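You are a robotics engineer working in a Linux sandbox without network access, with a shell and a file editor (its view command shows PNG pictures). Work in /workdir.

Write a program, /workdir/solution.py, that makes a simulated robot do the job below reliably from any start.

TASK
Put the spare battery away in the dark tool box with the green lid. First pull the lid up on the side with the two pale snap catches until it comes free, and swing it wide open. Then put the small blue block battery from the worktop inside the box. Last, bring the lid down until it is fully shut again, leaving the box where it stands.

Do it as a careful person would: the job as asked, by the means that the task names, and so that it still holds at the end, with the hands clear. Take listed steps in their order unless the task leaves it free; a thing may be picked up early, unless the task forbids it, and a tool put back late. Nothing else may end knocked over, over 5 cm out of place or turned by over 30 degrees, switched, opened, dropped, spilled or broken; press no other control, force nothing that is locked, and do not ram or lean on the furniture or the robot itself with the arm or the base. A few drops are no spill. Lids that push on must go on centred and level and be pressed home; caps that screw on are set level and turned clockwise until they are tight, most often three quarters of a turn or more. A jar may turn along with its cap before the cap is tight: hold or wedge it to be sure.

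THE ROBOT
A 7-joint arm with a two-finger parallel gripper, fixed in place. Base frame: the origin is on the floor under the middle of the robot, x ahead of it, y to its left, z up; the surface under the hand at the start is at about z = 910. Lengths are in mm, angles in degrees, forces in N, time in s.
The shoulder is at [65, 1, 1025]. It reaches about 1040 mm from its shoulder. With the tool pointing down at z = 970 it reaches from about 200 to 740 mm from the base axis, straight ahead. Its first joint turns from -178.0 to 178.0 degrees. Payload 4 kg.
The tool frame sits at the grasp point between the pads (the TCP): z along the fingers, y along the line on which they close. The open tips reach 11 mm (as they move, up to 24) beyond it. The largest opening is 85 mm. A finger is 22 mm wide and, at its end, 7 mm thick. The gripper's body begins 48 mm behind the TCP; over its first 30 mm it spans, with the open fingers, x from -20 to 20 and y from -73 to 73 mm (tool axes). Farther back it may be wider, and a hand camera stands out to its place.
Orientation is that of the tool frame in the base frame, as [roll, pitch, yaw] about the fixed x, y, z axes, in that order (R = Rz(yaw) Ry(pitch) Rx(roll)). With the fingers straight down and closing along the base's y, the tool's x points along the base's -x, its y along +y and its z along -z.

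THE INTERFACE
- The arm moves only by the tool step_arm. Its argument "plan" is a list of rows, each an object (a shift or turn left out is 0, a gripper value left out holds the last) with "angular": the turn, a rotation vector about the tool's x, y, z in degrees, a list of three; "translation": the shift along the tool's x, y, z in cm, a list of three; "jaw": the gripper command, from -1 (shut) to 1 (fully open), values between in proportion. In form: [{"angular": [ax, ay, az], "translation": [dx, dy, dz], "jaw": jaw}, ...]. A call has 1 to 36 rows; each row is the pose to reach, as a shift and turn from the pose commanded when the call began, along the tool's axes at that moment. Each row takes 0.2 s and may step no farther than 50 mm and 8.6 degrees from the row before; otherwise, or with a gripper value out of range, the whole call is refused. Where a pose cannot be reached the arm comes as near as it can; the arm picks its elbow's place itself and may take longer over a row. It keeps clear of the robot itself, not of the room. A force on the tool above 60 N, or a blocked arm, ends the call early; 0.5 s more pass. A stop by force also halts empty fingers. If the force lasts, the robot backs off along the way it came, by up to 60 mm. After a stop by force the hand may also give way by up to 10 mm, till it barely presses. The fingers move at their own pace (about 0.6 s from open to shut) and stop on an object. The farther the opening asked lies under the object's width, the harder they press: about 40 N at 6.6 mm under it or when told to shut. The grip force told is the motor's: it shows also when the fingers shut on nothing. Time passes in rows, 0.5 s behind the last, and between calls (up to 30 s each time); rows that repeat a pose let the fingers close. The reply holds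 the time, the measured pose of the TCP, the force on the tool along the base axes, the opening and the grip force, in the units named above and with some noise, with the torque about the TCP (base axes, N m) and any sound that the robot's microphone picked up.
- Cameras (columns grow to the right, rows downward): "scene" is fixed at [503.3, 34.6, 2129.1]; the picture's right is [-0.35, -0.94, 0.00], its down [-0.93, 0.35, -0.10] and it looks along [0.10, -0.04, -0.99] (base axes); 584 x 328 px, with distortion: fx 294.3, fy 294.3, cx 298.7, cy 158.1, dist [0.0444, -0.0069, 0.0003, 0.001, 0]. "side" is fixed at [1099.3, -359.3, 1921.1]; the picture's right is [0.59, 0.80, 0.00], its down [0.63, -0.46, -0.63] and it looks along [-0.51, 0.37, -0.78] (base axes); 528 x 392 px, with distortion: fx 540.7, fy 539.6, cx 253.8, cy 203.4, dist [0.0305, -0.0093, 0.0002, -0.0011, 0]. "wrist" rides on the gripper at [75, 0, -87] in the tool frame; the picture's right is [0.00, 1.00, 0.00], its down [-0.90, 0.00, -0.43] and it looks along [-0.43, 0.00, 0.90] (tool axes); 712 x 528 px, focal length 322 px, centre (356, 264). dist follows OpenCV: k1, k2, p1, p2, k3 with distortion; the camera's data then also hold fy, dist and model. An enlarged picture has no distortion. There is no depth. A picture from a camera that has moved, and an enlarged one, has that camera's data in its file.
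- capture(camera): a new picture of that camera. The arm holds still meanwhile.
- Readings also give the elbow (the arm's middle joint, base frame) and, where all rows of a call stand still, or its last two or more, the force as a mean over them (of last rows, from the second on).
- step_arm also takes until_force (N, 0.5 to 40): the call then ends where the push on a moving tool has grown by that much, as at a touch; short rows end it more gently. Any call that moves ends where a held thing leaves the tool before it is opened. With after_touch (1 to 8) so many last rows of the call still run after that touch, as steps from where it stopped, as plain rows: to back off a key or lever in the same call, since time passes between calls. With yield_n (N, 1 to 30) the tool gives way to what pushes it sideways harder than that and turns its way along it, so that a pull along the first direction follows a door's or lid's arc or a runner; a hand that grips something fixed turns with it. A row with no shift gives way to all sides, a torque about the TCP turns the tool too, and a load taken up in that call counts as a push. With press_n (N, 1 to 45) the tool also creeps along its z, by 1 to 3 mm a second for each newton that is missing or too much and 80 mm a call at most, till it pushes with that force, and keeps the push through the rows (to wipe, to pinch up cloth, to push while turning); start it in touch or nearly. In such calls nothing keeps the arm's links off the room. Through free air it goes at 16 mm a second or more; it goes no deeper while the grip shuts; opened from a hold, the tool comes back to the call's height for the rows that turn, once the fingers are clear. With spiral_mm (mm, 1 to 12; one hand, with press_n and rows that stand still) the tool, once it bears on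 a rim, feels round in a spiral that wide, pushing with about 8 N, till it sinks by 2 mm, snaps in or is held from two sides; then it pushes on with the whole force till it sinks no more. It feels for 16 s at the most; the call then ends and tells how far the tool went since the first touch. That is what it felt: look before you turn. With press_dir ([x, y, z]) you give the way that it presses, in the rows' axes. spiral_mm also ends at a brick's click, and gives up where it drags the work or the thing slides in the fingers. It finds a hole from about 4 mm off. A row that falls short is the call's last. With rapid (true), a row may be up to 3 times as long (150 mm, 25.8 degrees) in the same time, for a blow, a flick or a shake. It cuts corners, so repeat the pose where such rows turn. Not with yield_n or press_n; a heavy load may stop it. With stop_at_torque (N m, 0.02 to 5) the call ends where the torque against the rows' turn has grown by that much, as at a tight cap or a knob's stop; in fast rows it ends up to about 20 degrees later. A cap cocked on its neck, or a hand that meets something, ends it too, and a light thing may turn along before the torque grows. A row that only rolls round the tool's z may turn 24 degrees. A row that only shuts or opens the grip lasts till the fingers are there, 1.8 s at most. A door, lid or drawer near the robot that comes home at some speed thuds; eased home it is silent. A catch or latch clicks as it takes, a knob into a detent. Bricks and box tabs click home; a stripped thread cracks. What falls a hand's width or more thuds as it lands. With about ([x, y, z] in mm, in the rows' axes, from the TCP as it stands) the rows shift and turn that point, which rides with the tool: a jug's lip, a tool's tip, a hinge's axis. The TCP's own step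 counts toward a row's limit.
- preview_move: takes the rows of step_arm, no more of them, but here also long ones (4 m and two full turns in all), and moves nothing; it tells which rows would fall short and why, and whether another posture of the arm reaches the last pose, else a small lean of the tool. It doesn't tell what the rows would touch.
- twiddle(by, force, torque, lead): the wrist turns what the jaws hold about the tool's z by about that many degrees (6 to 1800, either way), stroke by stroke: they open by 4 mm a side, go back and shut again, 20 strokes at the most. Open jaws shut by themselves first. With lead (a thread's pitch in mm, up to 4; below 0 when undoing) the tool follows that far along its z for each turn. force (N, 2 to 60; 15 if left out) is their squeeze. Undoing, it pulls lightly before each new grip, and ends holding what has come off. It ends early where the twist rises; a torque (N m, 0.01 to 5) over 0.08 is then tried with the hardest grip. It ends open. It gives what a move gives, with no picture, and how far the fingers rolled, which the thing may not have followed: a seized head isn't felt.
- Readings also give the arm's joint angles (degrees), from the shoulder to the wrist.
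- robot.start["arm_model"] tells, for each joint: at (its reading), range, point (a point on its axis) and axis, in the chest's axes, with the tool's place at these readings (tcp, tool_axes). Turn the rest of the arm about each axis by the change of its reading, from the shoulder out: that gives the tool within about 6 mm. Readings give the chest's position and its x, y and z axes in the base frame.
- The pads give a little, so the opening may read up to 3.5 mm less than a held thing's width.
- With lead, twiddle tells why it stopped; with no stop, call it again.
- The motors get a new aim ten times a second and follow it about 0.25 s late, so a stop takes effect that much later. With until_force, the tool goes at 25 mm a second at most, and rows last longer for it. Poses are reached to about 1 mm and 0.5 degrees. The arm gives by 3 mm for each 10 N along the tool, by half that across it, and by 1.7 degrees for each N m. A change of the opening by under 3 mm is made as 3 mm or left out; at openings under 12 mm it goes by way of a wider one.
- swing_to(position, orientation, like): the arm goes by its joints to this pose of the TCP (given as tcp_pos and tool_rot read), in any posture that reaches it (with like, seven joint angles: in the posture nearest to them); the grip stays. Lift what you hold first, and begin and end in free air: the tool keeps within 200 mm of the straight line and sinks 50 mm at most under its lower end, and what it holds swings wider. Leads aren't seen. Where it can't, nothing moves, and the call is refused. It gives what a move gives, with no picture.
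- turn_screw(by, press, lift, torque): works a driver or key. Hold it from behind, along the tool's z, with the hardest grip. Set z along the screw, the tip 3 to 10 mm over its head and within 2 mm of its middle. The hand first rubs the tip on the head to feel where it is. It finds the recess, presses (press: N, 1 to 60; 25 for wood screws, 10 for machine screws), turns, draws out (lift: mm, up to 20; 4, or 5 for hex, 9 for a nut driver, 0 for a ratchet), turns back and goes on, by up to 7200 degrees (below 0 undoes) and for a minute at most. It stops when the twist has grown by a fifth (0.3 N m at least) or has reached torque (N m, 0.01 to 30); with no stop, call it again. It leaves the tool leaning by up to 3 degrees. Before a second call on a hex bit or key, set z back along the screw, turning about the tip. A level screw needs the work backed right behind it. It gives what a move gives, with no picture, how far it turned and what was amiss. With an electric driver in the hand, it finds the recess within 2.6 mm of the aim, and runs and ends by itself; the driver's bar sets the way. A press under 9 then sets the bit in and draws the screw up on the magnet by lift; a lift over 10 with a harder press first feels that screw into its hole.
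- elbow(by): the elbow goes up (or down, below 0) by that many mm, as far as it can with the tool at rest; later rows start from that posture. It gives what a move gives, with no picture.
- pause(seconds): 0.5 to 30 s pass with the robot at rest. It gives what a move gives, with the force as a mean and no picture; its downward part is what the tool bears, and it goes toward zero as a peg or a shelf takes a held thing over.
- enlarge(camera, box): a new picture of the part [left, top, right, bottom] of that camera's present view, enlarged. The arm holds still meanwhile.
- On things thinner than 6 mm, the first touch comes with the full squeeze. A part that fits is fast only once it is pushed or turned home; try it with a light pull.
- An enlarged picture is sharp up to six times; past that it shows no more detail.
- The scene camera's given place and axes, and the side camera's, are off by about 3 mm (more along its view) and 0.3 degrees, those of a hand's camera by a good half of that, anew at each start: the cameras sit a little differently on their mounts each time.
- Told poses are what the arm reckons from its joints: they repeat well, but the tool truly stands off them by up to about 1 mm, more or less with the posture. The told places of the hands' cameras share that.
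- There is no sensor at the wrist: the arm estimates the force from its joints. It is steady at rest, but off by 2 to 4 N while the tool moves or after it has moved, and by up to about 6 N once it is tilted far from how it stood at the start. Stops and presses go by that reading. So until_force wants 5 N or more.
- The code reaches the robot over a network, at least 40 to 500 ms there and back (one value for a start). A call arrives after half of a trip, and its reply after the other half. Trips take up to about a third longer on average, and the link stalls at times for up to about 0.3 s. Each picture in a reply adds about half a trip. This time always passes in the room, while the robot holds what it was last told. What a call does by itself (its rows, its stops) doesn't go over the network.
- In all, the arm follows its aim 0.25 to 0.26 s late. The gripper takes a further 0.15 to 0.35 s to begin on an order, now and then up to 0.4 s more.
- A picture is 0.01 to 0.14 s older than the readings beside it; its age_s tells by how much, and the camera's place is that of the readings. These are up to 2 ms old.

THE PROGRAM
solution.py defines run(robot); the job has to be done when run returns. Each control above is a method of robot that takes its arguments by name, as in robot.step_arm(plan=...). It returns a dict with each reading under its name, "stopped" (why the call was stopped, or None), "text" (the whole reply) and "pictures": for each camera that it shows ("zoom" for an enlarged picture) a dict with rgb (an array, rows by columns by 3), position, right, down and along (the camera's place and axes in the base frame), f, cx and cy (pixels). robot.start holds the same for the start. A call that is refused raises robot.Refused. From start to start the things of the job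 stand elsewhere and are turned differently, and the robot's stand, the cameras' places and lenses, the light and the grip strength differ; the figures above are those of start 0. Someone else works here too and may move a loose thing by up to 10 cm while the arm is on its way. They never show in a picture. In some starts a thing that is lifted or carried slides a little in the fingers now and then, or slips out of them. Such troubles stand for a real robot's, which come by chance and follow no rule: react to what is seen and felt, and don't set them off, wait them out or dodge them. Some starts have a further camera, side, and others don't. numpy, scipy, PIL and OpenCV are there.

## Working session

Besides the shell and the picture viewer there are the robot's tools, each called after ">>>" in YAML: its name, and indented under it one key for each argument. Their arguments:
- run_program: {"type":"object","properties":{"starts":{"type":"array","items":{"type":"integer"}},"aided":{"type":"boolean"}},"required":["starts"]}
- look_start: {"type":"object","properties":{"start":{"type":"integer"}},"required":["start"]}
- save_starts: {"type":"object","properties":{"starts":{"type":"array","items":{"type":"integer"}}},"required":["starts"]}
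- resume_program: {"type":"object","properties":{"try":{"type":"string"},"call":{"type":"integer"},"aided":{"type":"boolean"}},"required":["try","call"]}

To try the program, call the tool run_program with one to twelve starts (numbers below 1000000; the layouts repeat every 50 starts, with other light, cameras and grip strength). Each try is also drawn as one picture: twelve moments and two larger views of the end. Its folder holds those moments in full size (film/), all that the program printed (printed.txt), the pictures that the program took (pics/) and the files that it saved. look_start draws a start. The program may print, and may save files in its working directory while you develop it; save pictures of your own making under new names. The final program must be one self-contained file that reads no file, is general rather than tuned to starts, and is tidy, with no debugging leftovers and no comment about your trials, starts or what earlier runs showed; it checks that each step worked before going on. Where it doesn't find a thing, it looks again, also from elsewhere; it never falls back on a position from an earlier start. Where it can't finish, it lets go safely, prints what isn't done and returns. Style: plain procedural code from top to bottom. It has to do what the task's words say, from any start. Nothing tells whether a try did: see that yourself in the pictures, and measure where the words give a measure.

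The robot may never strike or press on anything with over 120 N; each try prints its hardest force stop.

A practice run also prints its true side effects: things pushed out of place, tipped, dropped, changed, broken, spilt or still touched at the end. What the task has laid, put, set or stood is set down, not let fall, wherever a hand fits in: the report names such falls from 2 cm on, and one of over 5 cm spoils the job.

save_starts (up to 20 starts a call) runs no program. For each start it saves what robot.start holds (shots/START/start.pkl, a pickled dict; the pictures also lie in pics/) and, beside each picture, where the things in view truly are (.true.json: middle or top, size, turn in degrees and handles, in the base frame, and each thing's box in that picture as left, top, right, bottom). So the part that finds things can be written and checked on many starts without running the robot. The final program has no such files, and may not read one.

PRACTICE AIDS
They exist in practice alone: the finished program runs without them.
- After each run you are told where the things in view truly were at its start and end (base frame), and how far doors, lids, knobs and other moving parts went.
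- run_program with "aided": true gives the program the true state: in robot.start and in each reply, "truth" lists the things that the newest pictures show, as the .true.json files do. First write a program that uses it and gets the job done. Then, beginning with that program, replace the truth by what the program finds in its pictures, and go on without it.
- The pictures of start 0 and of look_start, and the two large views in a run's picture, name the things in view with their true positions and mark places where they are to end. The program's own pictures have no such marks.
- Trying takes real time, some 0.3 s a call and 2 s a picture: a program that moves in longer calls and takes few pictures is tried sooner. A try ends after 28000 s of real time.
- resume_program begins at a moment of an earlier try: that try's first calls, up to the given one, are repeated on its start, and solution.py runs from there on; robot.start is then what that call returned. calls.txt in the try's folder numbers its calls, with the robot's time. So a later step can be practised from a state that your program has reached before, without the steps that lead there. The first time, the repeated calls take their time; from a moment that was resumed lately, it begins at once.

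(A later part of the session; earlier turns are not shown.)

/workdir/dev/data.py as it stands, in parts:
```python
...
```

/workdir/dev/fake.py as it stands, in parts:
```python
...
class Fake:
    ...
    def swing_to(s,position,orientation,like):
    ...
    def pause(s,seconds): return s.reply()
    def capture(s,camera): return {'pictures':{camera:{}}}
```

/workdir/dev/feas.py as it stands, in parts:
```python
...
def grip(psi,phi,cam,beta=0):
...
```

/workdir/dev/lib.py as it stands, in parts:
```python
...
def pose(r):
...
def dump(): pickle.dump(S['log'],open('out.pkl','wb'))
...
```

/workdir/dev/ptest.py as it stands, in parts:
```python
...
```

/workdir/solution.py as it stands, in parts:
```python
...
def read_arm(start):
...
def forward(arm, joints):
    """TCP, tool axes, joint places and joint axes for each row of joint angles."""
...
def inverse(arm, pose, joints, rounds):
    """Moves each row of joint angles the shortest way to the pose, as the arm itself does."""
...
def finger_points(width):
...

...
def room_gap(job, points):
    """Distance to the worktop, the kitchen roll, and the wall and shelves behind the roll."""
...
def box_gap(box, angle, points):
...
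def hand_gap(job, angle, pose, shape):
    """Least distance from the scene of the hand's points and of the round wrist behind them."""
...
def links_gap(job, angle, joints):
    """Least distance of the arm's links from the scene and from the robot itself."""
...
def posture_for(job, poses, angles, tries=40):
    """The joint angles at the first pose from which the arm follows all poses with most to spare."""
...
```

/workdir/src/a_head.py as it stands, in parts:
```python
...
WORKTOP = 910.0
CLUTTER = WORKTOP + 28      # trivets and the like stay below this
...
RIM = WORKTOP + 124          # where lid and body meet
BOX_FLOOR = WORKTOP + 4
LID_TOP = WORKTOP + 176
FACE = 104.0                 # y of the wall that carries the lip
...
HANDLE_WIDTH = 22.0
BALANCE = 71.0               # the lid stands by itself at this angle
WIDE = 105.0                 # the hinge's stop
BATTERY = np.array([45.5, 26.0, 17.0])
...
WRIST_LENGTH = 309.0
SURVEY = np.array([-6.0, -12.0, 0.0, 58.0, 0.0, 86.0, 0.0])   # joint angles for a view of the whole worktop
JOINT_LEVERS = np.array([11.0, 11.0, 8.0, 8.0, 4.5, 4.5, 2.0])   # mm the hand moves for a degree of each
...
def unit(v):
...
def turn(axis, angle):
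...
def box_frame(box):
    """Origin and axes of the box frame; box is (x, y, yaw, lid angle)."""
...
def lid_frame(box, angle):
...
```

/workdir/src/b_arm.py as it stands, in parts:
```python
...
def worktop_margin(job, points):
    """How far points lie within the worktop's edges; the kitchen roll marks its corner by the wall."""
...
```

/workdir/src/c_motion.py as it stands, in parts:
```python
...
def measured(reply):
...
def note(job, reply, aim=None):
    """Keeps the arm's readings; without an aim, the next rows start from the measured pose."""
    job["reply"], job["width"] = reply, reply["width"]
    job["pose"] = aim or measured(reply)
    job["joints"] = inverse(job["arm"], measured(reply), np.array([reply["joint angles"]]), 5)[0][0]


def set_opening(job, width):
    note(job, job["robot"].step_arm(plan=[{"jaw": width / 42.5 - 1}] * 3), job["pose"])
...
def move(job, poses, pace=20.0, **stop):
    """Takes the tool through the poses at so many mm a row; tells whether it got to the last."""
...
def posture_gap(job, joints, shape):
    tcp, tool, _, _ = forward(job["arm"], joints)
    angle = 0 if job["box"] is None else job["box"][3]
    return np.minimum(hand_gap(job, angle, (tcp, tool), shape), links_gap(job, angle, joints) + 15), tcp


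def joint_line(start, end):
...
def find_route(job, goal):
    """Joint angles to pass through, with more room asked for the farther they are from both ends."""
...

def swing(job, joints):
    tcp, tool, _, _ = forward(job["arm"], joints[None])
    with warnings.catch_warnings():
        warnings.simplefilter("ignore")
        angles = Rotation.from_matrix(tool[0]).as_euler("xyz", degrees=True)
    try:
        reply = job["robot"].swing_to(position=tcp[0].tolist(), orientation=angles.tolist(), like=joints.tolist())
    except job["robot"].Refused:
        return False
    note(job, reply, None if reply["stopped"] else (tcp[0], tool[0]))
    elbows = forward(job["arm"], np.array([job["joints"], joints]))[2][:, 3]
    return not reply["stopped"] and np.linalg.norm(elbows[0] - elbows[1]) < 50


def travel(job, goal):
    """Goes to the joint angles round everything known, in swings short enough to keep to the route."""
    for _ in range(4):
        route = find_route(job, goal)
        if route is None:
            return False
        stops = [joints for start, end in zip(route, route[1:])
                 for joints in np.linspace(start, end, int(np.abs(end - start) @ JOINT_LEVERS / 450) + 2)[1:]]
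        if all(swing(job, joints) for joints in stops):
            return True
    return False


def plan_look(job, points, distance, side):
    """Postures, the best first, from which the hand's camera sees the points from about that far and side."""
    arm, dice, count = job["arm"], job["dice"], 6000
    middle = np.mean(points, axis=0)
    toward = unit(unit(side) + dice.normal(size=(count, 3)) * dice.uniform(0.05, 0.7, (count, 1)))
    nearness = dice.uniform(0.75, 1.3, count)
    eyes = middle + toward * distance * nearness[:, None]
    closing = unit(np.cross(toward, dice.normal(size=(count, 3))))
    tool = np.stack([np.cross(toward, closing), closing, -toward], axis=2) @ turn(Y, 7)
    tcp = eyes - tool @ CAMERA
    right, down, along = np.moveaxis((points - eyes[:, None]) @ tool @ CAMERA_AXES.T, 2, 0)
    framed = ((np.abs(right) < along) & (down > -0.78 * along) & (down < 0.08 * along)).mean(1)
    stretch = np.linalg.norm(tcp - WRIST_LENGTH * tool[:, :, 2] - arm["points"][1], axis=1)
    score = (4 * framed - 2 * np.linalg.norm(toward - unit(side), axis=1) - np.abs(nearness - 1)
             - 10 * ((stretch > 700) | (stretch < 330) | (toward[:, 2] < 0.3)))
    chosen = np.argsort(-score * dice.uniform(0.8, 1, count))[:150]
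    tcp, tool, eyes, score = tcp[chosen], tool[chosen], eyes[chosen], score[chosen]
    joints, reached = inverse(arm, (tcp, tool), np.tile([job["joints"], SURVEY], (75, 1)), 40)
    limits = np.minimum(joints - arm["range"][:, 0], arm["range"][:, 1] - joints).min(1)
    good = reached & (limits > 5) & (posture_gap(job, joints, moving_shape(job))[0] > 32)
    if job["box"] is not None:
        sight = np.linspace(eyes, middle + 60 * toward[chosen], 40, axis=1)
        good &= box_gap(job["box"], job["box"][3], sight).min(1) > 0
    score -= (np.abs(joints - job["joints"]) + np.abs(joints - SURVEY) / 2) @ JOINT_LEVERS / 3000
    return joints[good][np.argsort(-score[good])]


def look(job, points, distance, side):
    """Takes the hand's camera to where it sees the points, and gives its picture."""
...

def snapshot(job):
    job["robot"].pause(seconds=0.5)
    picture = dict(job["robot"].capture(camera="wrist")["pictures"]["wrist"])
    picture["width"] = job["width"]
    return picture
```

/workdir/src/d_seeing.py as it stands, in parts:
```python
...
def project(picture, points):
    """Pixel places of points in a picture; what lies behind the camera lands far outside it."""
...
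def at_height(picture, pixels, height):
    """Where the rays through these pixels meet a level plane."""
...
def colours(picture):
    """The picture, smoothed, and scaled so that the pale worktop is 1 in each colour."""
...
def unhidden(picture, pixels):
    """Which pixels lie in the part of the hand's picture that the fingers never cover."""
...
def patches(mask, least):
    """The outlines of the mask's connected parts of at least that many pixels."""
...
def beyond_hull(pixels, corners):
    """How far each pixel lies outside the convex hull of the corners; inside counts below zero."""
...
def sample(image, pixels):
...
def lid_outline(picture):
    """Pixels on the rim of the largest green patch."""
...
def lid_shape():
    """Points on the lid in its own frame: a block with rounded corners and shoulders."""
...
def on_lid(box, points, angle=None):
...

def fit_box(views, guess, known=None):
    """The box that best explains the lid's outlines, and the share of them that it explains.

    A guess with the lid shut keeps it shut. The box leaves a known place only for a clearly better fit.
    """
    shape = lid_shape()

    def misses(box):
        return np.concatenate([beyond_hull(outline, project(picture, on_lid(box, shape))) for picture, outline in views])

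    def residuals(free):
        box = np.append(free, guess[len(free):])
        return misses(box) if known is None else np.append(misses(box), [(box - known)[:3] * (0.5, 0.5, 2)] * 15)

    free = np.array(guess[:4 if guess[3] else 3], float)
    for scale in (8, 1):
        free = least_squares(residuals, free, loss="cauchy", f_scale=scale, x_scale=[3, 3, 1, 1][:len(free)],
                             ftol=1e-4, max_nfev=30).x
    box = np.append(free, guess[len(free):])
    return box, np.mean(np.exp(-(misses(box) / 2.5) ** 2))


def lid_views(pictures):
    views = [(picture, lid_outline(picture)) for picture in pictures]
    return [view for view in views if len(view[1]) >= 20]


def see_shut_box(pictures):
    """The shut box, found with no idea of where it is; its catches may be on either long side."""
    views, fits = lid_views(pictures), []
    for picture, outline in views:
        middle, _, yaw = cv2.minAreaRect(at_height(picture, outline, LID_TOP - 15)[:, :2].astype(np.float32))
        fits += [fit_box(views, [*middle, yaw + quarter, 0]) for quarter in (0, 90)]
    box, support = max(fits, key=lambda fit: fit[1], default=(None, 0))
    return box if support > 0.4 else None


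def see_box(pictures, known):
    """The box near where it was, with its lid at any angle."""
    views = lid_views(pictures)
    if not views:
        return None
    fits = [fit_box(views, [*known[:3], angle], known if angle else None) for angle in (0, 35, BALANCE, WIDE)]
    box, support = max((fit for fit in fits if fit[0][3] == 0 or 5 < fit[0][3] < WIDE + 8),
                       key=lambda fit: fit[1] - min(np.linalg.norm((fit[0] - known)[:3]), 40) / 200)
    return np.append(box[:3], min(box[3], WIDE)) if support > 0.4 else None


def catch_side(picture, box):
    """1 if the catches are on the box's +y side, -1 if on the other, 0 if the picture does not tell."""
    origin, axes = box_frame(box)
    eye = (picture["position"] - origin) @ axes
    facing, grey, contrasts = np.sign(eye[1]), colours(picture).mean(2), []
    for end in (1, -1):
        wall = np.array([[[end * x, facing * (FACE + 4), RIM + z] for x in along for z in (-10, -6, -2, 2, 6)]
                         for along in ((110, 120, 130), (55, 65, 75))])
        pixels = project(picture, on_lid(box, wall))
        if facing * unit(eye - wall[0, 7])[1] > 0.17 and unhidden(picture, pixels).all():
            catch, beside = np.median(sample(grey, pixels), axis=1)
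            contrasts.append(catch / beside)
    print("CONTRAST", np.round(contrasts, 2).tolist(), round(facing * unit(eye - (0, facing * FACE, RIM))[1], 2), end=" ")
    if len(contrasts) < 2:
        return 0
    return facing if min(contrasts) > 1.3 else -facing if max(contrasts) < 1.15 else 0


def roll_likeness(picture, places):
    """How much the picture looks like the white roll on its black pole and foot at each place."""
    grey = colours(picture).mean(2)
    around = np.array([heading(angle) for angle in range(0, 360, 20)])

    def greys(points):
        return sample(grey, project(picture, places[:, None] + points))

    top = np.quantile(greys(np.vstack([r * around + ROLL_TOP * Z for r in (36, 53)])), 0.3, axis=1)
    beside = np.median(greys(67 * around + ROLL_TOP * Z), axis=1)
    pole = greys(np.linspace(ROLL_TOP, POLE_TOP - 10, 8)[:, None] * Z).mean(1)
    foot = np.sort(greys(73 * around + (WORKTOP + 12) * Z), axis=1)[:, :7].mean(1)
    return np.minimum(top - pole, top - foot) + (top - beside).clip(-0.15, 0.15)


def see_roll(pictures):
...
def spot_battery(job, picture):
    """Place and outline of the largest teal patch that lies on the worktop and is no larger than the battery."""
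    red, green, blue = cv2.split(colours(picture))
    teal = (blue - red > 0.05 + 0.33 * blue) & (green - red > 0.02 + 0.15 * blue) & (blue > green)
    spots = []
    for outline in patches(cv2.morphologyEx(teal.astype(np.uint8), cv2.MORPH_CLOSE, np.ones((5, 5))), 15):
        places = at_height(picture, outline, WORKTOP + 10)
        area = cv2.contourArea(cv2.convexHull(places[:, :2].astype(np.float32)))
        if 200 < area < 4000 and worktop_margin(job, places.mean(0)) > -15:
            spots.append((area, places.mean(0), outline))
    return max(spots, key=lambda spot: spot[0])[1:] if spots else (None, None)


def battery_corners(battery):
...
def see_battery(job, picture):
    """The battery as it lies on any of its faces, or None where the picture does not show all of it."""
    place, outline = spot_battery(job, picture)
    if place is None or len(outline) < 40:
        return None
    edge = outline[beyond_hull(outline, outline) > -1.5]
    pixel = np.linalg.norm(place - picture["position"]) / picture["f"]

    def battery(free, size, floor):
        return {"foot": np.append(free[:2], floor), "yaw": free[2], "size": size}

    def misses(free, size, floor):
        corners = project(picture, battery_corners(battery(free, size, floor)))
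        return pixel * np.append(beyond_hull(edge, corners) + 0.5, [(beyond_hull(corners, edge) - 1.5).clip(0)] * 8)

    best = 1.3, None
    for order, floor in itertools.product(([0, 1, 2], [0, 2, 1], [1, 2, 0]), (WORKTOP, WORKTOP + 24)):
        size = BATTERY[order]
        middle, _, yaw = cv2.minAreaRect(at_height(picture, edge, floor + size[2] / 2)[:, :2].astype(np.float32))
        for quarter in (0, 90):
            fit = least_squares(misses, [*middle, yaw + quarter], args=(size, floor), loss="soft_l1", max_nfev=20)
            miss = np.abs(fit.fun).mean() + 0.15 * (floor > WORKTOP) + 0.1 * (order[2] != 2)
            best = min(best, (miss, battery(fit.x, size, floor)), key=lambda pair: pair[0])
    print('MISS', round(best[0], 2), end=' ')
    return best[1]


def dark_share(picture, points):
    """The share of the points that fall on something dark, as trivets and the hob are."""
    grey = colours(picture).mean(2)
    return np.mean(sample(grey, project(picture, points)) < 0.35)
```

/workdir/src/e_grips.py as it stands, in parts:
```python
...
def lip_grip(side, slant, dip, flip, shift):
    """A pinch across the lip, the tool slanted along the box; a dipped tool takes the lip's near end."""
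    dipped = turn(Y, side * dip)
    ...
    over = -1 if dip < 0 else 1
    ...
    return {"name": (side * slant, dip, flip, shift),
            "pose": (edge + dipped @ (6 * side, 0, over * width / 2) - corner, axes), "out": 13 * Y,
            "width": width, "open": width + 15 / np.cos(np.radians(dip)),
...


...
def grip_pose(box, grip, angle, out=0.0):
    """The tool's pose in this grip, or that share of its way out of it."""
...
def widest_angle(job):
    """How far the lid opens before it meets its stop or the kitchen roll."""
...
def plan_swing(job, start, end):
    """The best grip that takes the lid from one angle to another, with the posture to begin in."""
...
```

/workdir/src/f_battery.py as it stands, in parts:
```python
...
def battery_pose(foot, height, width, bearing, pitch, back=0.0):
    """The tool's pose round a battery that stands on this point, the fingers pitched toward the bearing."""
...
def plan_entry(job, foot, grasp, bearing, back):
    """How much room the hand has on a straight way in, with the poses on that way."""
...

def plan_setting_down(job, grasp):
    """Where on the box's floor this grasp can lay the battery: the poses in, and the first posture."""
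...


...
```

View /workdir/dev/t.png

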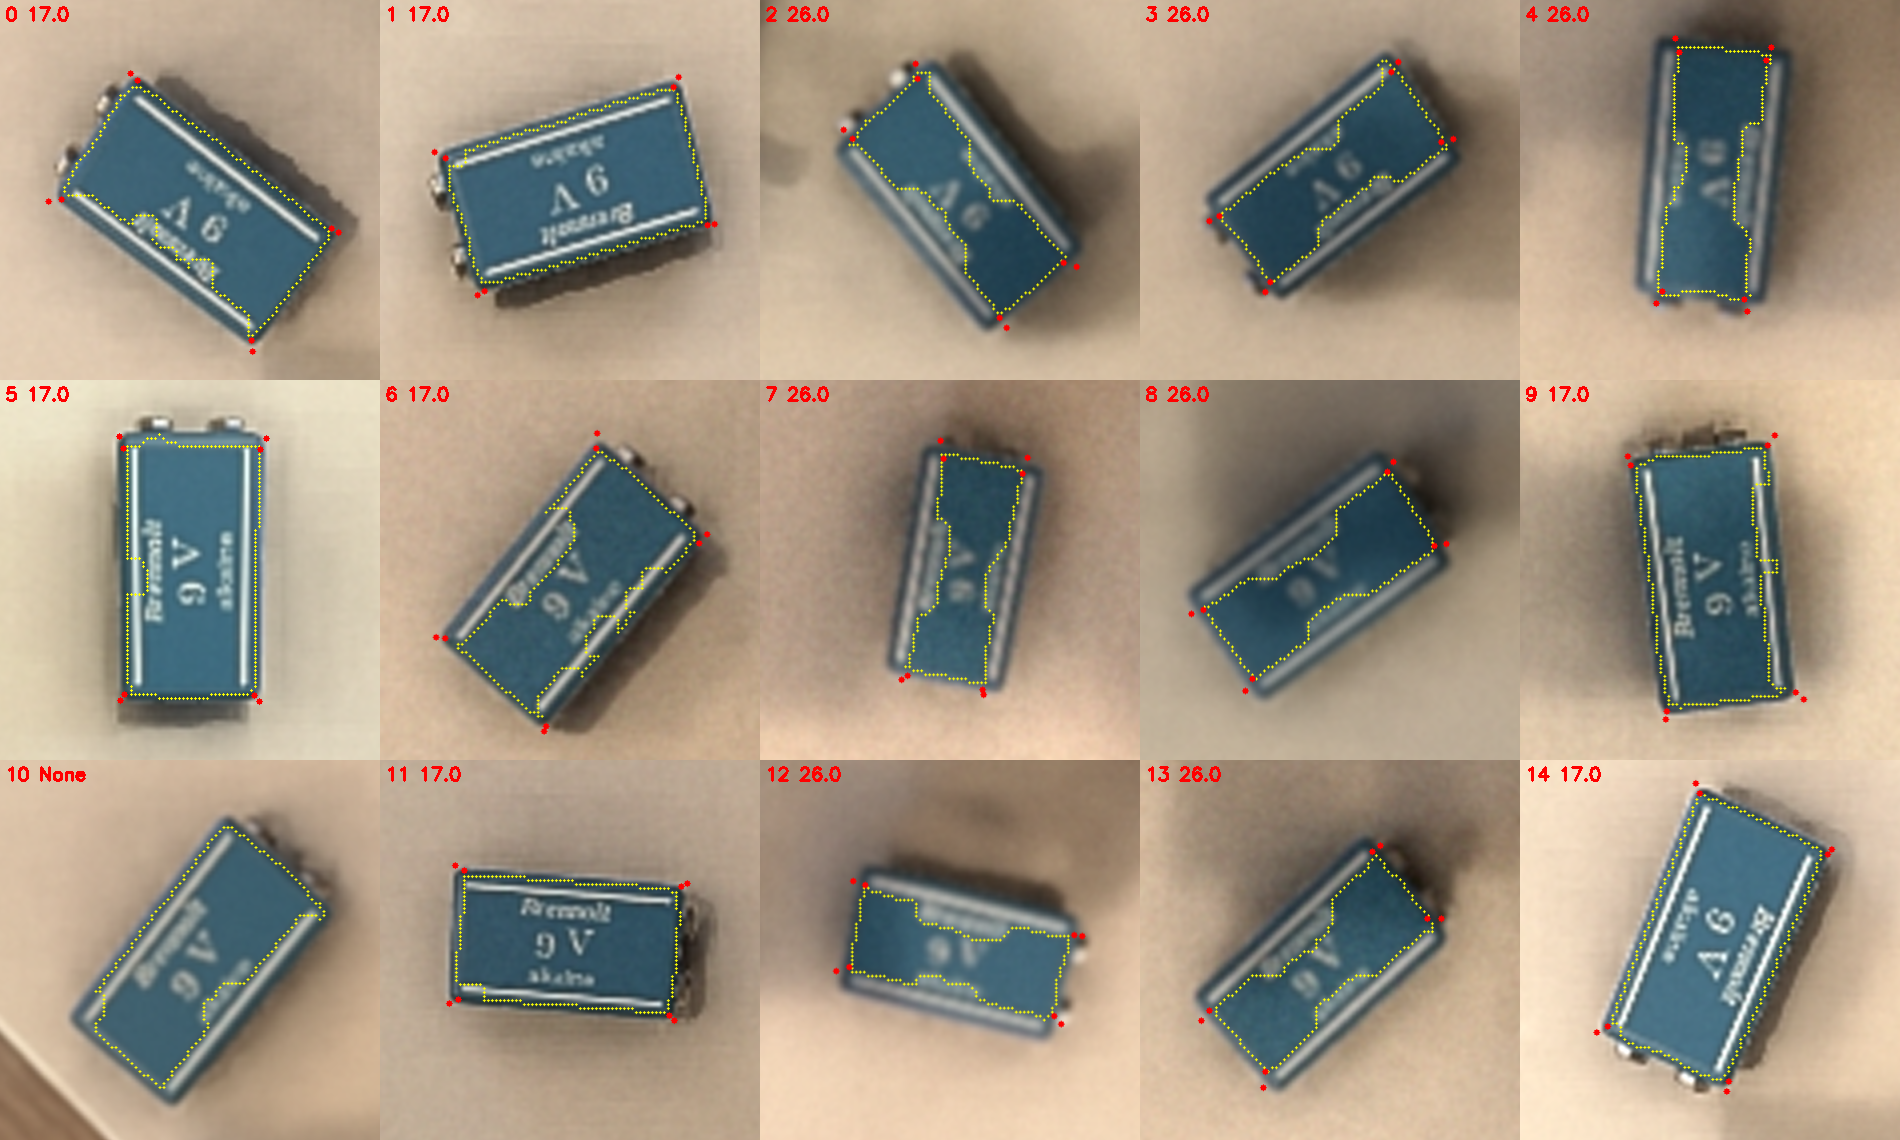

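```bash
cd /workdir && python3 - <<'EOF'
s=open('src/d_seeing.py').read()
s=s.replace('''    teal = (blue - red > 0.05 + 0.33 * blue) & (green - red > 0.02 + 0.15 * blue) & (blue > green)
    spots = []
    for outline in patches(cv2.morphologyEx(teal.astype(np.uint8), cv2.MORPH_CLOSE, np.ones((5, 5))), 15):
''','''    bluish = ((blue - red > 0.05 + 0.13 * blue) & (blue > green)).astype(np.uint8)
    teal = (blue - red > 0.05 + 0.33 * blue) & (green - red > 0.02 + 0.15 * blue)
    spots = []
    for outline in patches(cv2.morphologyEx(bluish, cv2.MORPH_CLOSE, np.ones((5, 5))), 15):
        if teal[cv2.fillPoly(np.zeros_like(bluish), [outline], 1) > 0].mean() < 0.15:
            continue
''')
a=s.index('    print("CONTRAST"'); b=s.index('def roll_likeness')
s=s[:a]+'''    if contrasts and max(contrasts) > 1.9:
        return 2 * facing
    return -facing if len(contrasts) == 2 and max(contrasts) < 1.4 else 0


'''+s[b:]
s=s.replace('''    """1 if the catches are on the box's +y side, -1 if on the other, 0 if the picture does not tell."""''','''    """Votes for the catches being on the box's +y side: two for seeing them, one for a bare other side."""''').replace("def catch_side","def catch_votes")
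open('src/d_seeing.py','w').write(s)
EOF
sed -i 's/catch_side/catch_votes/' dev/ptest.py; python3 dev/ptest.py 2>&1 | sed 's/np.float[0-9]*//g; s/array//g; s/  */ /g' | sed -E 's/roll.*front \[[^]]*\]//; s/back \[[^]]*\]//'
```

```text
MISS 0.29 0  2.0  0 bat (([-1.8, -3.4, 0. ]), 0, (17.0)) None 3
MISS 0.25 1  2.0  1.0 bat (([0.7, 0.8, 0. ]), 0, (17.0)) None 7
MISS 0.56 2  0  1.0 bat (([-0.9, -2. , 0. ]), -1, (17.0)) 1 2
MISS 0.46 3  0  0 bat (([2.1, 1. , 0. ]), 0, (17.0)) None 10
MISS 0.49 4  2.0  0 bat (([ 2.5, -1.4, 0. ]), 0, (17.0)) 2 0
MISS 0.29 5  2.0  0 bat (([0.1, 0. , 0. ]), -1, (17.0)) 2 4
MISS 0.32 6  2.0  1.0 bat (([-1.4, -3. , 0. ]), 0, (17.0)) 5 7
MISS 0.65 7  2.0  0 bat (([-2.5, -0.9, 0. ]), 0, (17.0)) 2 8
MISS 0.51 8  2.0  1.0 bat (([-1. , 2.8, 0. ]), 0, (17.0)) 4 7
MISS 0.45 9  2.0  2.0 bat (([-1. , 1.7, 0. ]), 0, (17.0)) 2 None
MISS 0.35 10  2.0  0 bat (([-0.5, -2.6, 0. ]), 0, (17.0)) None None
MISS 0.28 11  2.0  1.0 bat (([-0.7, 1.7, 0. ]), 0, (17.0)) 3 3
MISS 0.58 12  0  1.0 bat (([-1.5, -0.6, 0. ]), -1, (17.0)) 4 1
MISS 0.47 13  2.0  0 bat (([-2.5, 2.8, 0. ]), 0, (17.0)) 4 7
MISS 0.27 14  0  1.0 bat (([1.4, 0.8, 0. ]), 0, (17.0)) None None
MISS 0.5 15  0  1.0 bat (([3.1, 1.2, 0. ]), 0, (17.0)) 5 10
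MISS 0.49 16  0  1.0 bat (([1.7, 2.7, 0. ]), 0, (17.0)) None None
MISS 0.44 17  2.0  2.0 bat (([ 1.1, -0.5, 0. ]), 1, (17.0)) 8 6
MISS 0.37 18  1.0  1.0 bat (([-0.2, -1.1, 0. ]), 0, (17.0)) 4 8
MISS 0.57 19  2.0  1.0 bat (([0.8, 3.2, 0. ]), -1, (17.0)) None None
MISS 0.44 20  1.0  1.0 bat (([-1.3, 2.4, 0. ]), 0, (17.0)) 5 2
MISS 0.38 21  2.0  1.0 bat (([2. , 3.2, 0. ]), 1, (17.0)) None 2
MISS 0.56 22  1.0  1.0 bat (([2.2, 3.1, 0. ]), -1, (17.0)) 7 4
MISS 0.56 23  2.0  1.0 bat (([-0.6, -2.8, 0. ]), 0, (17.0)) 5 4
MISS 0.54 24  2.0  1.0 bat (([-0.7, 2.9, 0. ]), 0, (17.0)) 5 4
MISS 0.58 25  2.0  1.0 bat (([0.7, 0.2, 0. ]), 0, (17.0)) 2 7
MISS 0.55 26  2.0  1.0 bat (([-0.6, 1. , 0. ]), 1, (17.0)) None 6
MISS 0.43 27  2.0  1.0 bat (([ 2.1, -1.8, 0. ]), 0, (17.0)) 4 9
MISS 0.48 28  0  1.0 bat (([ 0.8, -1. , 0. ]), 0, (17.0)) None 5
MISS 0.33 29  1.0  1.0 bat (([ 0.9, -1. , 0. ]), 0, (17.0)) None 5
```

```bash
cd /workdir && python3 - <<'EOF'
s=open('src/d_seeing.py').read()
s=s.replace("    print('MISS', round(best[0], 2), end=' ')\n","").replace("best = 1.3, None","best = 1.0, None")
a=s.index('def fit_box'); b=s.index('def catch_votes')
s=s[:a]+'''def lid_views(pictures):
    views = [(picture, lid_outline(picture)) for picture in pictures]
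    return [view for view in views if len(view[1]) >= 20]


def fit_box(views, guess, known=None):
    """The box that best explains the lid's outlines, and how well it does so, from 0 to 1.

    A guess with the lid shut keeps it shut. The box leaves a known place only for a clearly better fit.
    """
    shape = lid_shape()

    def misses(box):
        return np.concatenate([beyond_hull(outline, project(picture, on_lid(box, shape))) for picture, outline in views])

    def residuals(free):
        box = np.append(free, guess[len(free):])
        return misses(box) if known is None else np.append(misses(box), [(box - known)[:3] * (0.5, 0.5, 2)] * 15)

    free = np.array(guess[:4 if guess[3] else 3], float)
    for scale in (8, 1):
        free = least_squares(residuals, free, loss="cauchy", f_scale=scale, x_scale=[3, 3, 1, 1][:len(free)],
                             ftol=1e-4, max_nfev=30).x
    box = np.append(free, guess[len(free):])
    explained = np.exp(-(misses(box) / 2.5) ** 2)
    rim = sum(cv2.arcLength(cv2.convexHull(project(picture, on_lid(box, shape)).astype(np.float32)), True)
              for picture, _ in views)
    return box, explained.sum() / max(len(explained), rim / 5)


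def see_shut_box(pictures):
    """The shut box, found with no idea of where it is; its catches may be on either long side."""
    views, fits = lid_views(pictures), []
    for picture, outline in views:
        middle, _, yaw = cv2.minAreaRect(at_height(picture, outline, LID_TOP - 15)[:, :2].astype(np.float32))
        fits += [fit_box(views, [*middle, yaw + quarter, 0]) for quarter in (0, 90)]
    box, support = max(fits, key=lambda fit: fit[1], default=(None, 0))
    return box if support > 0.45 else None


def see_box(picture, known):
    """The box near where it was, with its lid at any angle."""
    views = lid_views([picture])
    if not views:
        return None
    fits = [fit_box(views, [*known[:3], angle], known if angle else None) for angle in (0, 35, BALANCE, WIDE)]
    box, support = max((fit for fit in fits if fit[0][3] == 0 or AJAR < fit[0][3] < WIDE + 8),
                       key=lambda fit: fit[1] - min(np.linalg.norm((fit[0] - known)[:3]), 40) / 200)
    return np.append(box[:3], min(box[3], WIDE)) if support > 0.55 else None


def box_has_moved(picture, box):
    """Whether green shows well outside where the lid should be; what the arm hides does not count."""
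    pixel = np.linalg.norm(on_lid(box, RIM * Z) - picture["position"]) / picture["f"]
    outline = lid_outline(picture)
    return len(outline) > 0 and np.sum(pixel * beyond_hull(outline, project(picture, on_lid(box, lid_shape()))) > 20) > 6


'''+s[b:]
s=s.replace('''def dark_share(picture, points):
    """The share of the points that fall on something dark, as trivets and the hob are."""
    grey = colours(picture).mean(2)
    return np.mean(sample(grey, project(picture, points)) < 0.35)''','''def dark(picture, points):
    """Which of the points fall on something dark, as trivets and the hob are."""
    return sample(colours(picture).mean(2), project(picture, points)) < 0.35''')
open('src/d_seeing.py','w').write(s)

s=open('src/a_head.py').read()
s=s.replace("BALANCE = 71.0 ","AJAR = 4.0                   # the least opening that a picture tells from shut\nBALANCE = 71.0 ")
open('src/a_head.py','w').write(s)

s=open('src/c_motion.py').read()
s=s.replace('''    job["joints"] = inverse(job["arm"], measured(reply), np.array([reply["joint angles"]]), 5)[0][0]
''','''    job["joints"] = inverse(job["arm"], measured(reply), np.array([reply["joint angles"]]), 5)[0][0]
    if job["width"] < BATTERY.min() - 6:
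        job["load"] = None
''')
s=s.replace('''    return np.minimum(hand_gap(job, angle, (tcp, tool), shape), links_gap(job, angle, joints) + 15), tcp
''','''    gap = np.minimum(hand_gap(job, angle, (tcp, tool), shape), links_gap(job, angle, joints) + 15)
    return gap if job["load"] is None else np.minimum(gap, worktop_margin(job, tcp)), tcp
''')
a=s.index('def swing'); b=s.index('def plan_look')
s=s[:a]+'''def swing(job, joints):
    """Goes straight to the joint angles, or by rows along the same way where the swing is refused."""
    tcp, tool, _, _ = forward(job["arm"], joint_line(job["joints"], joints))
    with warnings.catch_warnings():
        warnings.simplefilter("ignore")
        angles = Rotation.from_matrix(tool[-1]).as_euler("xyz", degrees=True)
    try:
        reply = job["robot"].swing_to(position=tcp[-1].tolist(), orientation=angles.tolist(), like=joints.tolist())
        arrived = not reply["stopped"]
        note(job, reply, (tcp[-1], tool[-1]) if arrived else None)
    except job["robot"].Refused:
        arrived = move(job, zip(tcp[1:], tool[1:]), 40)
    elbows = forward(job["arm"], np.array([job["joints"], joints]))[2][:, 3]
    return arrived and np.linalg.norm(elbows[0] - elbows[1]) < 50


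def travel(job, goal):
    """Goes to the joint angles round everything known, in swings short enough to keep to the route."""
    laden = job["load"] is not None
    for _ in range(6):
        route = find_route(job, goal)
        if route is None or (laden and job["load"] is None):
            return False
        stops = [joints for start, end in zip(route, route[1:])
                 for joints in np.linspace(start, end, int(np.abs(end - start) @ JOINT_LEVERS / 450) + 2)[1:]]
        if all(swing(job, joints) for joints in stops):
            return True
    return False


'''+s[b:]
s=s.replace('''             - 10 * ((stretch > 700) | (stretch < 330) | (toward[:, 2] < 0.3)))
''','''             - 10 * ((stretch > 700) | (stretch < 330) | (toward[:, 2] < 0.3)))
    if len(points) == 1:
        sight = np.linspace(eyes, middle, 25, axis=1)
        score -= (25 - box_gap(job["box"], job["box"][3], sight).min(1)).clip(0) / 8
''')
s=s.replace('''    if job["box"] is not None:
        sight = np.linspace(eyes, middle + 60 * toward[chosen], 40, axis=1)
        good &= box_gap(job["box"], job["box"][3], sight).min(1) > 0
''','')
s=s.replace('''    tcp, tool, eyes, score = tcp[chosen], tool[chosen], eyes[chosen], score[chosen]
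''','''    tcp, tool, score = tcp[chosen], tool[chosen], score[chosen]
''')
s=s.replace("np.argsort(-score * dice.uniform(0.8, 1, count))","np.argsort(dice.uniform(0, 0.7, count) - score)")
a=s.index('def snapshot')
s=s[:a]+'''def snapshot(job, camera="wrist"):
    job["robot"].pause(seconds=0.5)
    return job["robot"].capture(camera=camera)["pictures"][camera]


'''
open('src/c_motion.py','w').write(s)

s=open('src/e_grips.py').read()
s=s.replace('"out": 13 * Y','"out": 17 * Y')
open('src/e_grips.py','w').write(s)

s=open('src/f_battery.py').read()
a=s.index('def plan_setting_down')
s=s[:a]+'''def box_spots(job):
    """Places on the box's floor, each with its cost."""
    origin, axes = box_frame(job["box"])
    return [(origin + axes @ (along, across, BOX_FLOOR), abs(along) / 40)
            for along in range(-120, 121, 40) for across in (0, 15)]


def plan_setting_down(job, grasp, spots):
    """The best of the spots for this grasp to lay the battery on: the poses in, and the first posture."""
    ways, best = [], None
    for (foot, cost), bearing in itertools.product(spots, job["box"][2] + np.arange(0, 360, 45)):
        gap, poses = plan_entry(job, foot, grasp, bearing, (RIM + 35 - foot[2]) / np.cos(np.radians(grasp["pitch"])))
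        stretch = max(np.linalg.norm(place - WRIST_LENGTH * tool[:, 2] - job["arm"]["points"][1])
                      for place, tool in poses)
        turning = Rotation.from_matrix(job["pose"][1].T @ poses[0][1]).magnitude()
        if gap > 6 and stretch < 720:
            ways.append((min(gap, 20) - cost - max(stretch - 620, 0) / 10 - 2 * turning
                         + min(worktop_margin(job, poses[0][0]), 30) / 4, foot, poses))
    for score, foot, poses in sorted(ways, key=lambda way: -way[0])[:14]:
        if best and best[0] > score + 12:
            break
        joints, spare = posture_for(job, poses, [job["box"][3]] * len(poses))
        if joints is not None:
            score += min(spare, 12) - np.abs(joints - job["joints"]) @ JOINT_LEVERS / 250
            best = best if best and best[0] > score else (score, foot, poses, joints)
    return best


def crowding(picture, battery, pose, opening):
    """The share of the open fingers' footprint that falls on other things than the bare worktop."""
    fingers = pose[0] + finger_points(opening + 6) @ pose[1].T
    low = fingers[fingers[:, 2] < CLUTTER]
    points = np.vstack([low, low * (1, 1, 0) + WORKTOP * Z])
    apart = beyond_hull(project(picture, points), project(picture, battery_corners(battery))) > 6
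    return np.mean(dark(picture, points) & apart) if len(low) else 0.0


def plan_picking(job, battery, picture, spots):
    """The best grasp of the battery that can also lay it on one of the spots, with its first posture."""
    ways, best = [], None
    for quarter, pitch in itertools.product(range(4), (0, 15, 30, 45, -15, -30)):
        width = battery["size"][1 - quarter % 2]
        grasp = {"height": battery["size"][2], "width": width, "open": width + 18, "pitch": pitch,
                 "bearing": battery["yaw"] + 90 * quarter}
        gap, poses = plan_entry(job, battery["foot"], grasp, grasp["bearing"], 80)
        if gap > 4:
            ways.append((min(gap, 15) - 60 * crowding(picture, battery, poses[-1], grasp["open"]) - width / 3
                         - abs(pitch - 10) / 8 + min(worktop_margin(job, poses[0][0]), 30) / 4, grasp, poses))
    for score, grasp, poses in sorted(ways, key=lambda way: -way[0]):
        if best and best[0] > score + 42:
            break
        joints, spare = posture_for(job, poses, [job["box"][3]] * len(poses))
        if joints is None:
            continue
        onward = plan_setting_down(dict(job, joints=joints, pose=poses[0]), grasp, spots)
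        if onward and (not best or score + min(spare, 12) + onward[0] > best[0]):
            best = score + min(spare, 12) + onward[0], grasp, joints
    return best


'''
open('src/f_battery.py','w').write(s)
EOF
cat > src/g_job.py <<'EOF'
# ---------------------------------------------------------------- finding things

def survey(job):
    """Finds the kitchen roll and the box from high up, from several places if need be."""
    for swivel in (0, -20, 25, -35, 0):
        travel(job, SURVEY + swivel * np.eye(7)[0])
        pictures = [snapshot(job), snapshot(job, "scene")]
        roll, box = see_roll(pictures), see_shut_box(pictures)
        if roll is not None and box is not None:
            job["roll"], job["box"] = roll, box
            return True
    return False


def look_at_box(job, lean):
    """Measures the box and its lid from above, leaning so far toward its +y side; gives the picture."""
    box = job["box"]
    corners = on_lid(box, np.array(list(itertools.product((-200, 200), (-FACE, FACE), (RIM, LID_TOP)))))
    picture = look(job, corners, 450, Z + lean * box_frame(box)[1][:, 1])
    seen = see_box(picture, box)
    if seen is None:
        return None
    job["box"] = seen
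    return picture


def find_catches(job):
    """Turns the box frame so that its y points to the side with the two pale catches."""
    nearer = np.sign(box_frame(job["box"])[1][:, 1] @ (0.6 * Y - X))
    votes = 0
    for side in (1, -1, 1, 1, -1, 1):
        picture = look_at_box(job, side * nearer)
        votes += 0 if picture is None else catch_votes(picture, job["box"])
        if abs(votes) >= 2:
            break
    job["box"][2] += 180 * (votes < 0)
    return votes != 0


def check_box(job):
    """Finds out where box and lid now stand: roughly from overhead before the arm moves, then closely."""
    for lean in (0.6, 0, 1, -0.5):
        overhead = snapshot(job, "scene")
        if box_has_moved(overhead, job["box"]):
            rough = see_box(overhead, job["box"])
            job["box"] = job["box"] if rough is None else rough
        if look_at_box(job, lean) is not None:
            return True
    return False


def in_box(job, place):
    origin, axes = box_frame(job["box"])
    return np.all(np.abs((place - origin) @ axes)[:2] < (195, FACE - 5))


def find_battery(job):
    """Looks for the battery where it was last, then all round the box. Gives its place, pose and picture."""
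    origin, axes = box_frame(job["box"])
    front = job["roll"][0] - 250
    around = [[front, 150], [front, -150], [front + 200, 150], *(origin[:2] + side * 200 * axes[:2, 1] for side in (1, -1)),
              origin[:2], [front, 450], [front + 250, 450], [front + 100, job["roll"][1] + 80]]
    aims = [(place, 240) for place in (spot_battery(job, snapshot(job, "scene"))[0], job["battery"]) if place is not None]
    for aim, distance in aims + [(np.append(place, WORKTOP), 480) for place in around]:
        for _ in range(3):
            picture = look(job, aim, distance, Z)
            aim, distance = spot_battery(job, picture)[0], 240
            if aim is None:
                break
            job["battery"] = aim
            battery = see_battery(job, picture) if np.linalg.norm(aim - picture["position"]) < 400 else None
            if battery or in_box(job, aim):
                return aim, battery, picture
    return None, None, None


def free_spots(job, battery):
    """Bare places on the worktop that the open lid does not overhang, each with its cost."""
    origin, _ = box_frame(job["box"])
    picture = look(job, battery["foot"] + 80 * unit((battery["foot"] - origin) * (1, 1, 0) - 150 * X), 480, Z)
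    feet = battery["foot"] * (1, 1, 0) + WORKTOP * Z + np.mgrid[-300:301:30, -300:301:30, 0:1].reshape(3, -1).T
    ground = feet[:, None] + np.mgrid[-56:57:4, -56:57:4, 0:1].reshape(3, -1).T
    column = feet[:, None] + np.arange(40, 340, 30)[:, None] * Z
    room = np.minimum(box_gap(job["box"], WIDE, column), room_gap(job, column + 100 * Z)).min(1)
    bare = unhidden(picture, project(picture, ground)).all(1) & ~dark(picture, ground).any(1)
    costs = np.linalg.norm(feet - battery["foot"], axis=1) / 40 + (130 - room).clip(0) / 4
    usable = np.flatnonzero(bare & (room > 60) & (worktop_margin(job, feet) > 50))
    return [(feet[i], costs[i]) for i in usable[np.argsort(costs[usable])][:10]]


# ---------------------------------------------------------------- the lid

def follow_lid(job, grip, start, end):
    """Takes the gripping hand round the hinge, slowly at both ends."""
    way = np.sign(end - start) * min(5, abs(end - start) / 3)
    for first, last, pace in ((start, start + way, 4), (start + way, end - way, 15), (end - way, end, 3)):
        angles = np.linspace(first, last, int(abs(last - first) / 3) + 2)[1:]
        if not move(job, [grip_pose(job["box"], grip, angle) for angle in angles], pace):
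            return False
    return True


def hand_angle(job, grip):
    """The lid's angle that goes with the way the hand now stands in this grip."""
    swung = box_frame(job["box"])[1].T @ job["pose"][1] @ grip["pose"][1].T
    return np.degrees(np.arctan2(swung[2, 1], swung[1, 1]))


def swing_lid(job, grip, joints, end):
    """Grips the lid, takes it to the angle and lets it go; tells whether it was held all the way."""
    box, start = job["box"], job["box"][3]
    set_opening(job, grip["open"])
    if not travel(job, joints) or box_has_moved(snapshot(job, "scene"), box):
        return False
    # The lip is shallow: aim a little past it, so that the fingers come right up to the lid's wall.
    box[:2] -= 3 * (lid_frame(box, start)[1] @ unit(grip["out"]))[:2]
    aim = grip_pose(box, grip, start)
    move(job, [aim], 3, until_force=14)
    held = np.linalg.norm(job["pose"][0] - aim[0]) < 5 and -4 < set_opening(job, 0) - grip["width"] < 7
    done = held and follow_lid(job, grip, start, end)
    if held and not done and job["width"] > grip["width"] - 4:
        follow_lid(job, grip, hand_angle(job, grip), start)
    angle = hand_angle(job, grip)
    set_opening(job, grip["open"])
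    move(job, [grip_pose(box, grip, angle, 1)], 4)
    box[3] = max(angle, 0)
    return done


def plan_lid(job, end):
    """One grip for the whole way if there is a good one, else one as far as the angle at which the lid stands."""
    start = job["box"][3]
    whole = plan_swing(job, start, end)
    if not (whole and whole[0] >= 5) and min(start, end) + 10 < BALANCE < max(start, end) - 10:
        first, second = plan_swing(job, start, BALANCE), plan_swing(job, BALANCE, end)
        if first and second and (not whole or min(first[0], second[0]) > whole[0] + 3):
            return first[1], first[2], BALANCE
    return whole and (whole[1], whole[2], end)


def open_lid(job):
    for _ in range(7):
        widest = widest_angle(job)
        if job["box"][3] > widest - 7:
            return True
        plan = plan_lid(job, widest - 2)
        if plan:
            swing_lid(job, *plan)
        if not check_box(job):
            break
    return False


def shut_lid(job):
    for _ in range(7):
        plan = plan_lid(job, -0.7)
        pressed = plan and swing_lid(job, *plan) and plan[2] < 0
        if not check_box(job):
            break
        if pressed and job["box"][3] == 0:
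            return True
    return False


# ---------------------------------------------------------------- the battery

def pick_up(job, battery, grasp, joints):
    """Takes the battery and lifts it, after a last look to see that it still lies there."""
    set_opening(job, grasp["open"])
    if not travel(job, joints):
        return False
    picture = snapshot(job)
    place, seen = spot_battery(job, picture)[0], see_battery(job, picture)
    if place is None or np.linalg.norm((place - battery["foot"])[:2]) > 14:
        return False
    if seen and np.array_equal(seen["size"], battery["size"]) and seen["foot"][2] == battery["foot"][2]:
        if abs((seen["yaw"] - battery["yaw"] + 90) % 180 - 90) > 12:
            return False
        battery = seen
    above, near, aim = (battery_pose(battery["foot"], grasp["height"], grasp["width"], grasp["bearing"],
                                     grasp["pitch"], back) for back in (80, 35, 0))
    if move(job, [above, near], 15):
        move(job, [aim], 3, until_force=10)
    if np.linalg.norm(job["pose"][0] - aim[0]) < 5 and -4.5 < set_opening(job, 0) - grasp["width"] < 5:
        job["load"] = (battery_corners(battery) - aim[0]) @ aim[1]
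    else:
        set_opening(job, grasp["open"])
    move(job, [near], 6)
    move(job, [above], 12)
    return job["load"] is not None


def lower_and_release(job, grasp, pose):
    """Lowers the battery till it is felt to rest at about this pose, lets it go and draws back."""
    above, (place, axes) = job["pose"], pose
    move(job, [(place - 22 * axes[:, 2], axes)], 12)
    for _ in range(3):
        if job["load"] is None:
            break
        move(job, [(place + 6 * axes[:, 2], axes)], 2, until_force=8)
        if (place - job["pose"][0]) @ axes[:, 2] < 10:
            break
    job["load"] = None
    set_opening(job, grasp["open"])
    move(job, [(place - 22 * axes[:, 2], axes)], 6)
    move(job, [above], 15)


def carry_battery(job, battery, picture, spots):
    """Takes the battery to the best of the spots; where it cannot get there, it puts it back."""
    plan = plan_picking(job, battery, picture, spots)
    if not plan or not pick_up(job, battery, *plan[1:]):
        return
    grasp = plan[1]
    for places in (spots, spots, [(battery["foot"], 0)]):
        onward = plan_setting_down(job, grasp, places)
        if onward and travel(job, onward[3]):
            job["battery"] = onward[1]
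            lower_and_release(job, grasp, onward[2][-1])
        if job["load"] is None:
            return


def stow_battery(job):
    """Opens the lid and lays the battery in the box. Gives what is not done, if anything."""
    for _ in range(12):
        place, battery, picture = find_battery(job)
        if place is None:
            return "the battery was not found"
        if in_box(job, place):
            return None
        widest = widest_angle(job)
        opened = dict(job, box=np.append(job["box"][:3], widest))
        if not any(plan_picking(opened, battery, picture, box_spots(job)) for _ in range(2)):
            # The open lid would overhang the battery, so it first goes to a free place.
            if job["box"][3] > 0 and not shut_lid(job):
                return "the lid could not be taken out of the way of the battery"
            carry_battery(job, battery, picture, free_spots(job, battery))
        elif job["box"][3] <= widest - 7:
            if not open_lid(job):
                return "the lid could not be opened"
        else:
            carry_battery(job, battery, picture, box_spots(job))
        if job["load"] is not None:
            return "the battery could not be brought to the box"
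    return "the battery is not in the box"


def let_go(job):
    """Puts down what the hand still holds, straight below, and draws the hand back."""
    if job["load"] is not None:
        above = job["pose"]
        move(job, [(above[0] * (1, 1, 0) + WORKTOP * Z, above[1])], 4, until_force=8)
        job["load"] = None
        set_opening(job, job["width"] + 18)
        move(job, [above], 10)
    travel(job, SURVEY)


def do_job(job):
    place, axes = job["pose"]
    move(job, [(place + 60 * Z, turn(Y, -8) @ axes), (place + 170 * Z, turn(Y, -35) @ axes)], 30)
    if not survey(job):
        return "the tool box was not found"
    if not find_catches(job):
        return "the side with the catches was not found"
    return stow_battery(job) or (None if shut_lid(job) else "the battery is in the box, but the lid is not shut")


def run(robot):
    job = {"robot": robot, "arm": read_arm(robot.start), "dice": np.random.default_rng(0),
           "roll": None, "box": None, "battery": None, "load": None}
    note(job, robot.start)
    try:
        undone = do_job(job)
    except robot.Refused as refusal:
        undone = f"the robot refused a move ({refusal})"
    let_go(job)
    print(f"Not done: {undone}." if undone else "Done: the battery is in the tool box and the lid is shut.")
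EOF
cat > dev/trace.py <<'EOF'


# ---- development tracing
import pickle,time as _t
np.set_printoptions(precision=1,suppress=True,linewidth=200)
_J={}; _LOG=[]; _OUT=open('trace.txt','w')
def _p(*a): print(*a,file=_OUT,flush=True)
def _short(v):
    if isinstance(v,dict):
        if 'rgb' in v: return '<pic>'
        if 'robot' in v: return ''
        if 'name' in v: return str(v['name'])
        return '{'+' '.join(f'{k}={_short(x)}' for k,x in v.items())+'}'
    if isinstance(v,np.ndarray): return str(v) if v.size<=7 else '<arr>'
    if isinstance(v,(list,tuple)): return '('+' '.join(_short(x) for x in v)+')' if len(v)<=4 else f'<{len(v)}>'
    if isinstance(v,(float,np.floating)): return f'{v:.1f}'
    return str(v)
def _truth(job):
    if 'truth' not in job['robot'].start: return ''
    th={t['name']:t for t in job['robot'].capture(camera='scene')['truth']}
    return 'TRUE lid %s box %s %s bat %s'%(th.get('tool box lid',{}).get('now'),th.get('tool box',{}).get('centre'),th.get('tool box',{}).get('yaw'),[th.get('new battery',{}).get(k) for k in('centre','yaw','tilt')])
_depth=[0]
def _wrap(name,tr=False,args=True):
    f=globals()[name]
    def g(*a,**k):
        t=_t.process_time(); _depth[0]+=1
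        try: r=f(*a,**k)
        finally: _depth[0]-=1
        job=a[0] if isinstance(a[0],dict) and 'robot' in a[0] else None
        _p(' '*_depth[0]+name,_short(a) if args else '','->',_short(r),f'[{_t.process_time()-t:.1f}s]',('box %s'%job['box']+' '+_truth(job)) if tr else '')
        return r
    globals()[name]=g
for _n in 'see_box see_shut_box see_roll catch_votes box_has_moved see_battery plan_picking plan_lid plan_swing free_spots hand_angle'.split(): _wrap(_n)
for _n in 'swing_lid check_box find_battery pick_up lower_and_release open_lid shut_lid find_catches'.split(): _wrap(_n,True,False)
_travel=travel
def travel(job,goal):
    n=_J.get('n',0); r=_travel(job,goal); _p(' '*_depth[0]+'travel',r,_J['n']-n,'calls',job['pose'][0],goal.round()); return r
_note=note
def note(job,reply,aim=None):
    _note(job,reply,aim); _J['n']=_J.get('n',0)+1; tx=reply.get('text','')
    extra=' | '.join(l for l in tx.split('\n') if l.split(':')[0] not in ('time_s','tcp_pos','tool_rot','wrist_force','ft_torque','width','gripper_force','joint angles','elbow','chest position','chest axes') and l.strip())
    if _J['n']>1 and (reply.get('stopped') or extra or reply['width']<40): _p(' '*_depth[0]+'   . t',reply['time_s'],reply['tcp_pos'],'w',reply['width'],'F',reply['wrist_force'],reply.get('stopped') or '',extra[:200])
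_snapshot=snapshot
def snapshot(job,camera='wrist'):
    pic=_snapshot(job,camera); _LOG.append(dict(pic=dict(pic),camera=camera,box=None if job['box'] is None else job['box'].copy(),roll=job['roll'],pose=job['pose'])); _p(' '*_depth[0]+'picture',len(_LOG)-1,camera); return pic
_run=run
def run(robot):
    try: _run(robot)
    finally: pickle.dump(_LOG,open('out.pkl','wb'))
EOF
cat > dev/mkt.sh <<'EOF'
#!/bin/bash
cd /workdir
cat src/*.py dev/trace.py > solution.py
EOF
chmod +x dev/mkt.sh; dev/mkt.sh; python3 -c "
import ast;ast.parse(open('/workdir/solution.py').read())"; cat dev/cover.py
```

```text
import pickle,time,sys
for f in ('a_head','b_arm','e_grips'): exec(open(f'/workdir/src/{f}.py').read())
np.set_printoptions(precision=0,suppress=True,linewidth=200)
Ls=pickle.load(open('dev/layouts.pkl','rb'))
def tbox(th):
    H=np.array(th['tool box lid']['handles'][0]); piv=np.array(th['tool box lid']['pivot']); n=H-piv
    return np.array([*th['tool box']['centre'][:2],np.degrees(np.arctan2(n[1],n[0]))-90,th['tool box lid']['now']])
if __name__=='__main__':
  for i in map(int,sys.argv[1:]):
    s=pickle.load(open(f'shots/{i}/start.pkl','rb'))
    job=dict(arm=read_arm(s),joints=SURVEY,dice=np.random.default_rng(0),box=tbox(Ls[i]['th']),roll=np.array([680,-460])+Ls[i]['off'],clutter=938)
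    t=time.time(); o=[]
    W=widest_angle(job)-2
    for a,b in ((0,W),(0,70),(70,W)):
        r=plan_swing(job,a,b); o.append(r and (round(float(r[0])),r[1]['name']))
    print(i,Ls[i]['th']['tool box']['yaw'],W,o,round(time.time()-t),flush=True)
```

>>> run_program:
  starts: [0]
  aided: true

```text
start 0: the program ran to its end; ended at 450 s after 285 calls; force stops 0; side effects: none; picture: runs/019_start0/film.png
truly, at the start (base frame, mm): tool box lid middle [784.0, -91.0, 1077.0], turned to -0.0 degrees (shut 0.0, open 105.0); new battery middle [487.0, 197.0, 918.0], turned 100.0 degrees; tool box middle [784.0, -90.0, 971.0], turned -13.0 degrees; roasting trivet middle [695.0, 200.0, 922.0], turned -90.0 degrees
truly, at the end (base frame, mm): tool box lid middle [817.0, 81.0, 1127.0], turned to 105.0 degrees (shut 0.0, open 105.0); new battery middle [698.0, -76.0, 922.0], turned 167.0 degrees; tool box middle [780.0, -89.0, 971.0], turned -12.0 degrees
truly, parts that move: tool box lid turns from 0 (shut) to 105 (open) degrees: -0 at the start, -0 to 105 on the way, 105 at the end; microwave door turns from 0 (shut) to 95 (open) degrees: 0 at the start, 0 to 0 on the way, 0 at the end; front side wall socket switch turns from 0 (shut) to 16 (open) degrees: 16 at the start, 16 to 16 on the way, 16 at the end; back side wall socket switch turns from 0 (shut) to 16 (open) degrees: 16 at the start, 16 to 16 on the way, 16 at the end; microwave time dial turns from 0 (shut) to 300 (open) degrees: 0 at the start, 0 to 0 on the way, 0 at the end; pepper mill head turns from 0 (shut) to 360 (open) degrees: -0 at the start, -0 to -0 on the way, -0 at the end; microwave stop button slides from 0 (shut) to 2 (open) mm: -0 at the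 start, -0 to -0 on the way, -0 at the end; microwave start button slides from 0 (shut) to 2 (open) mm: -0 at the start, -0 to -0 on the way, -0 at the end
Not done: the battery is in the box, but the lid is not shut.
```

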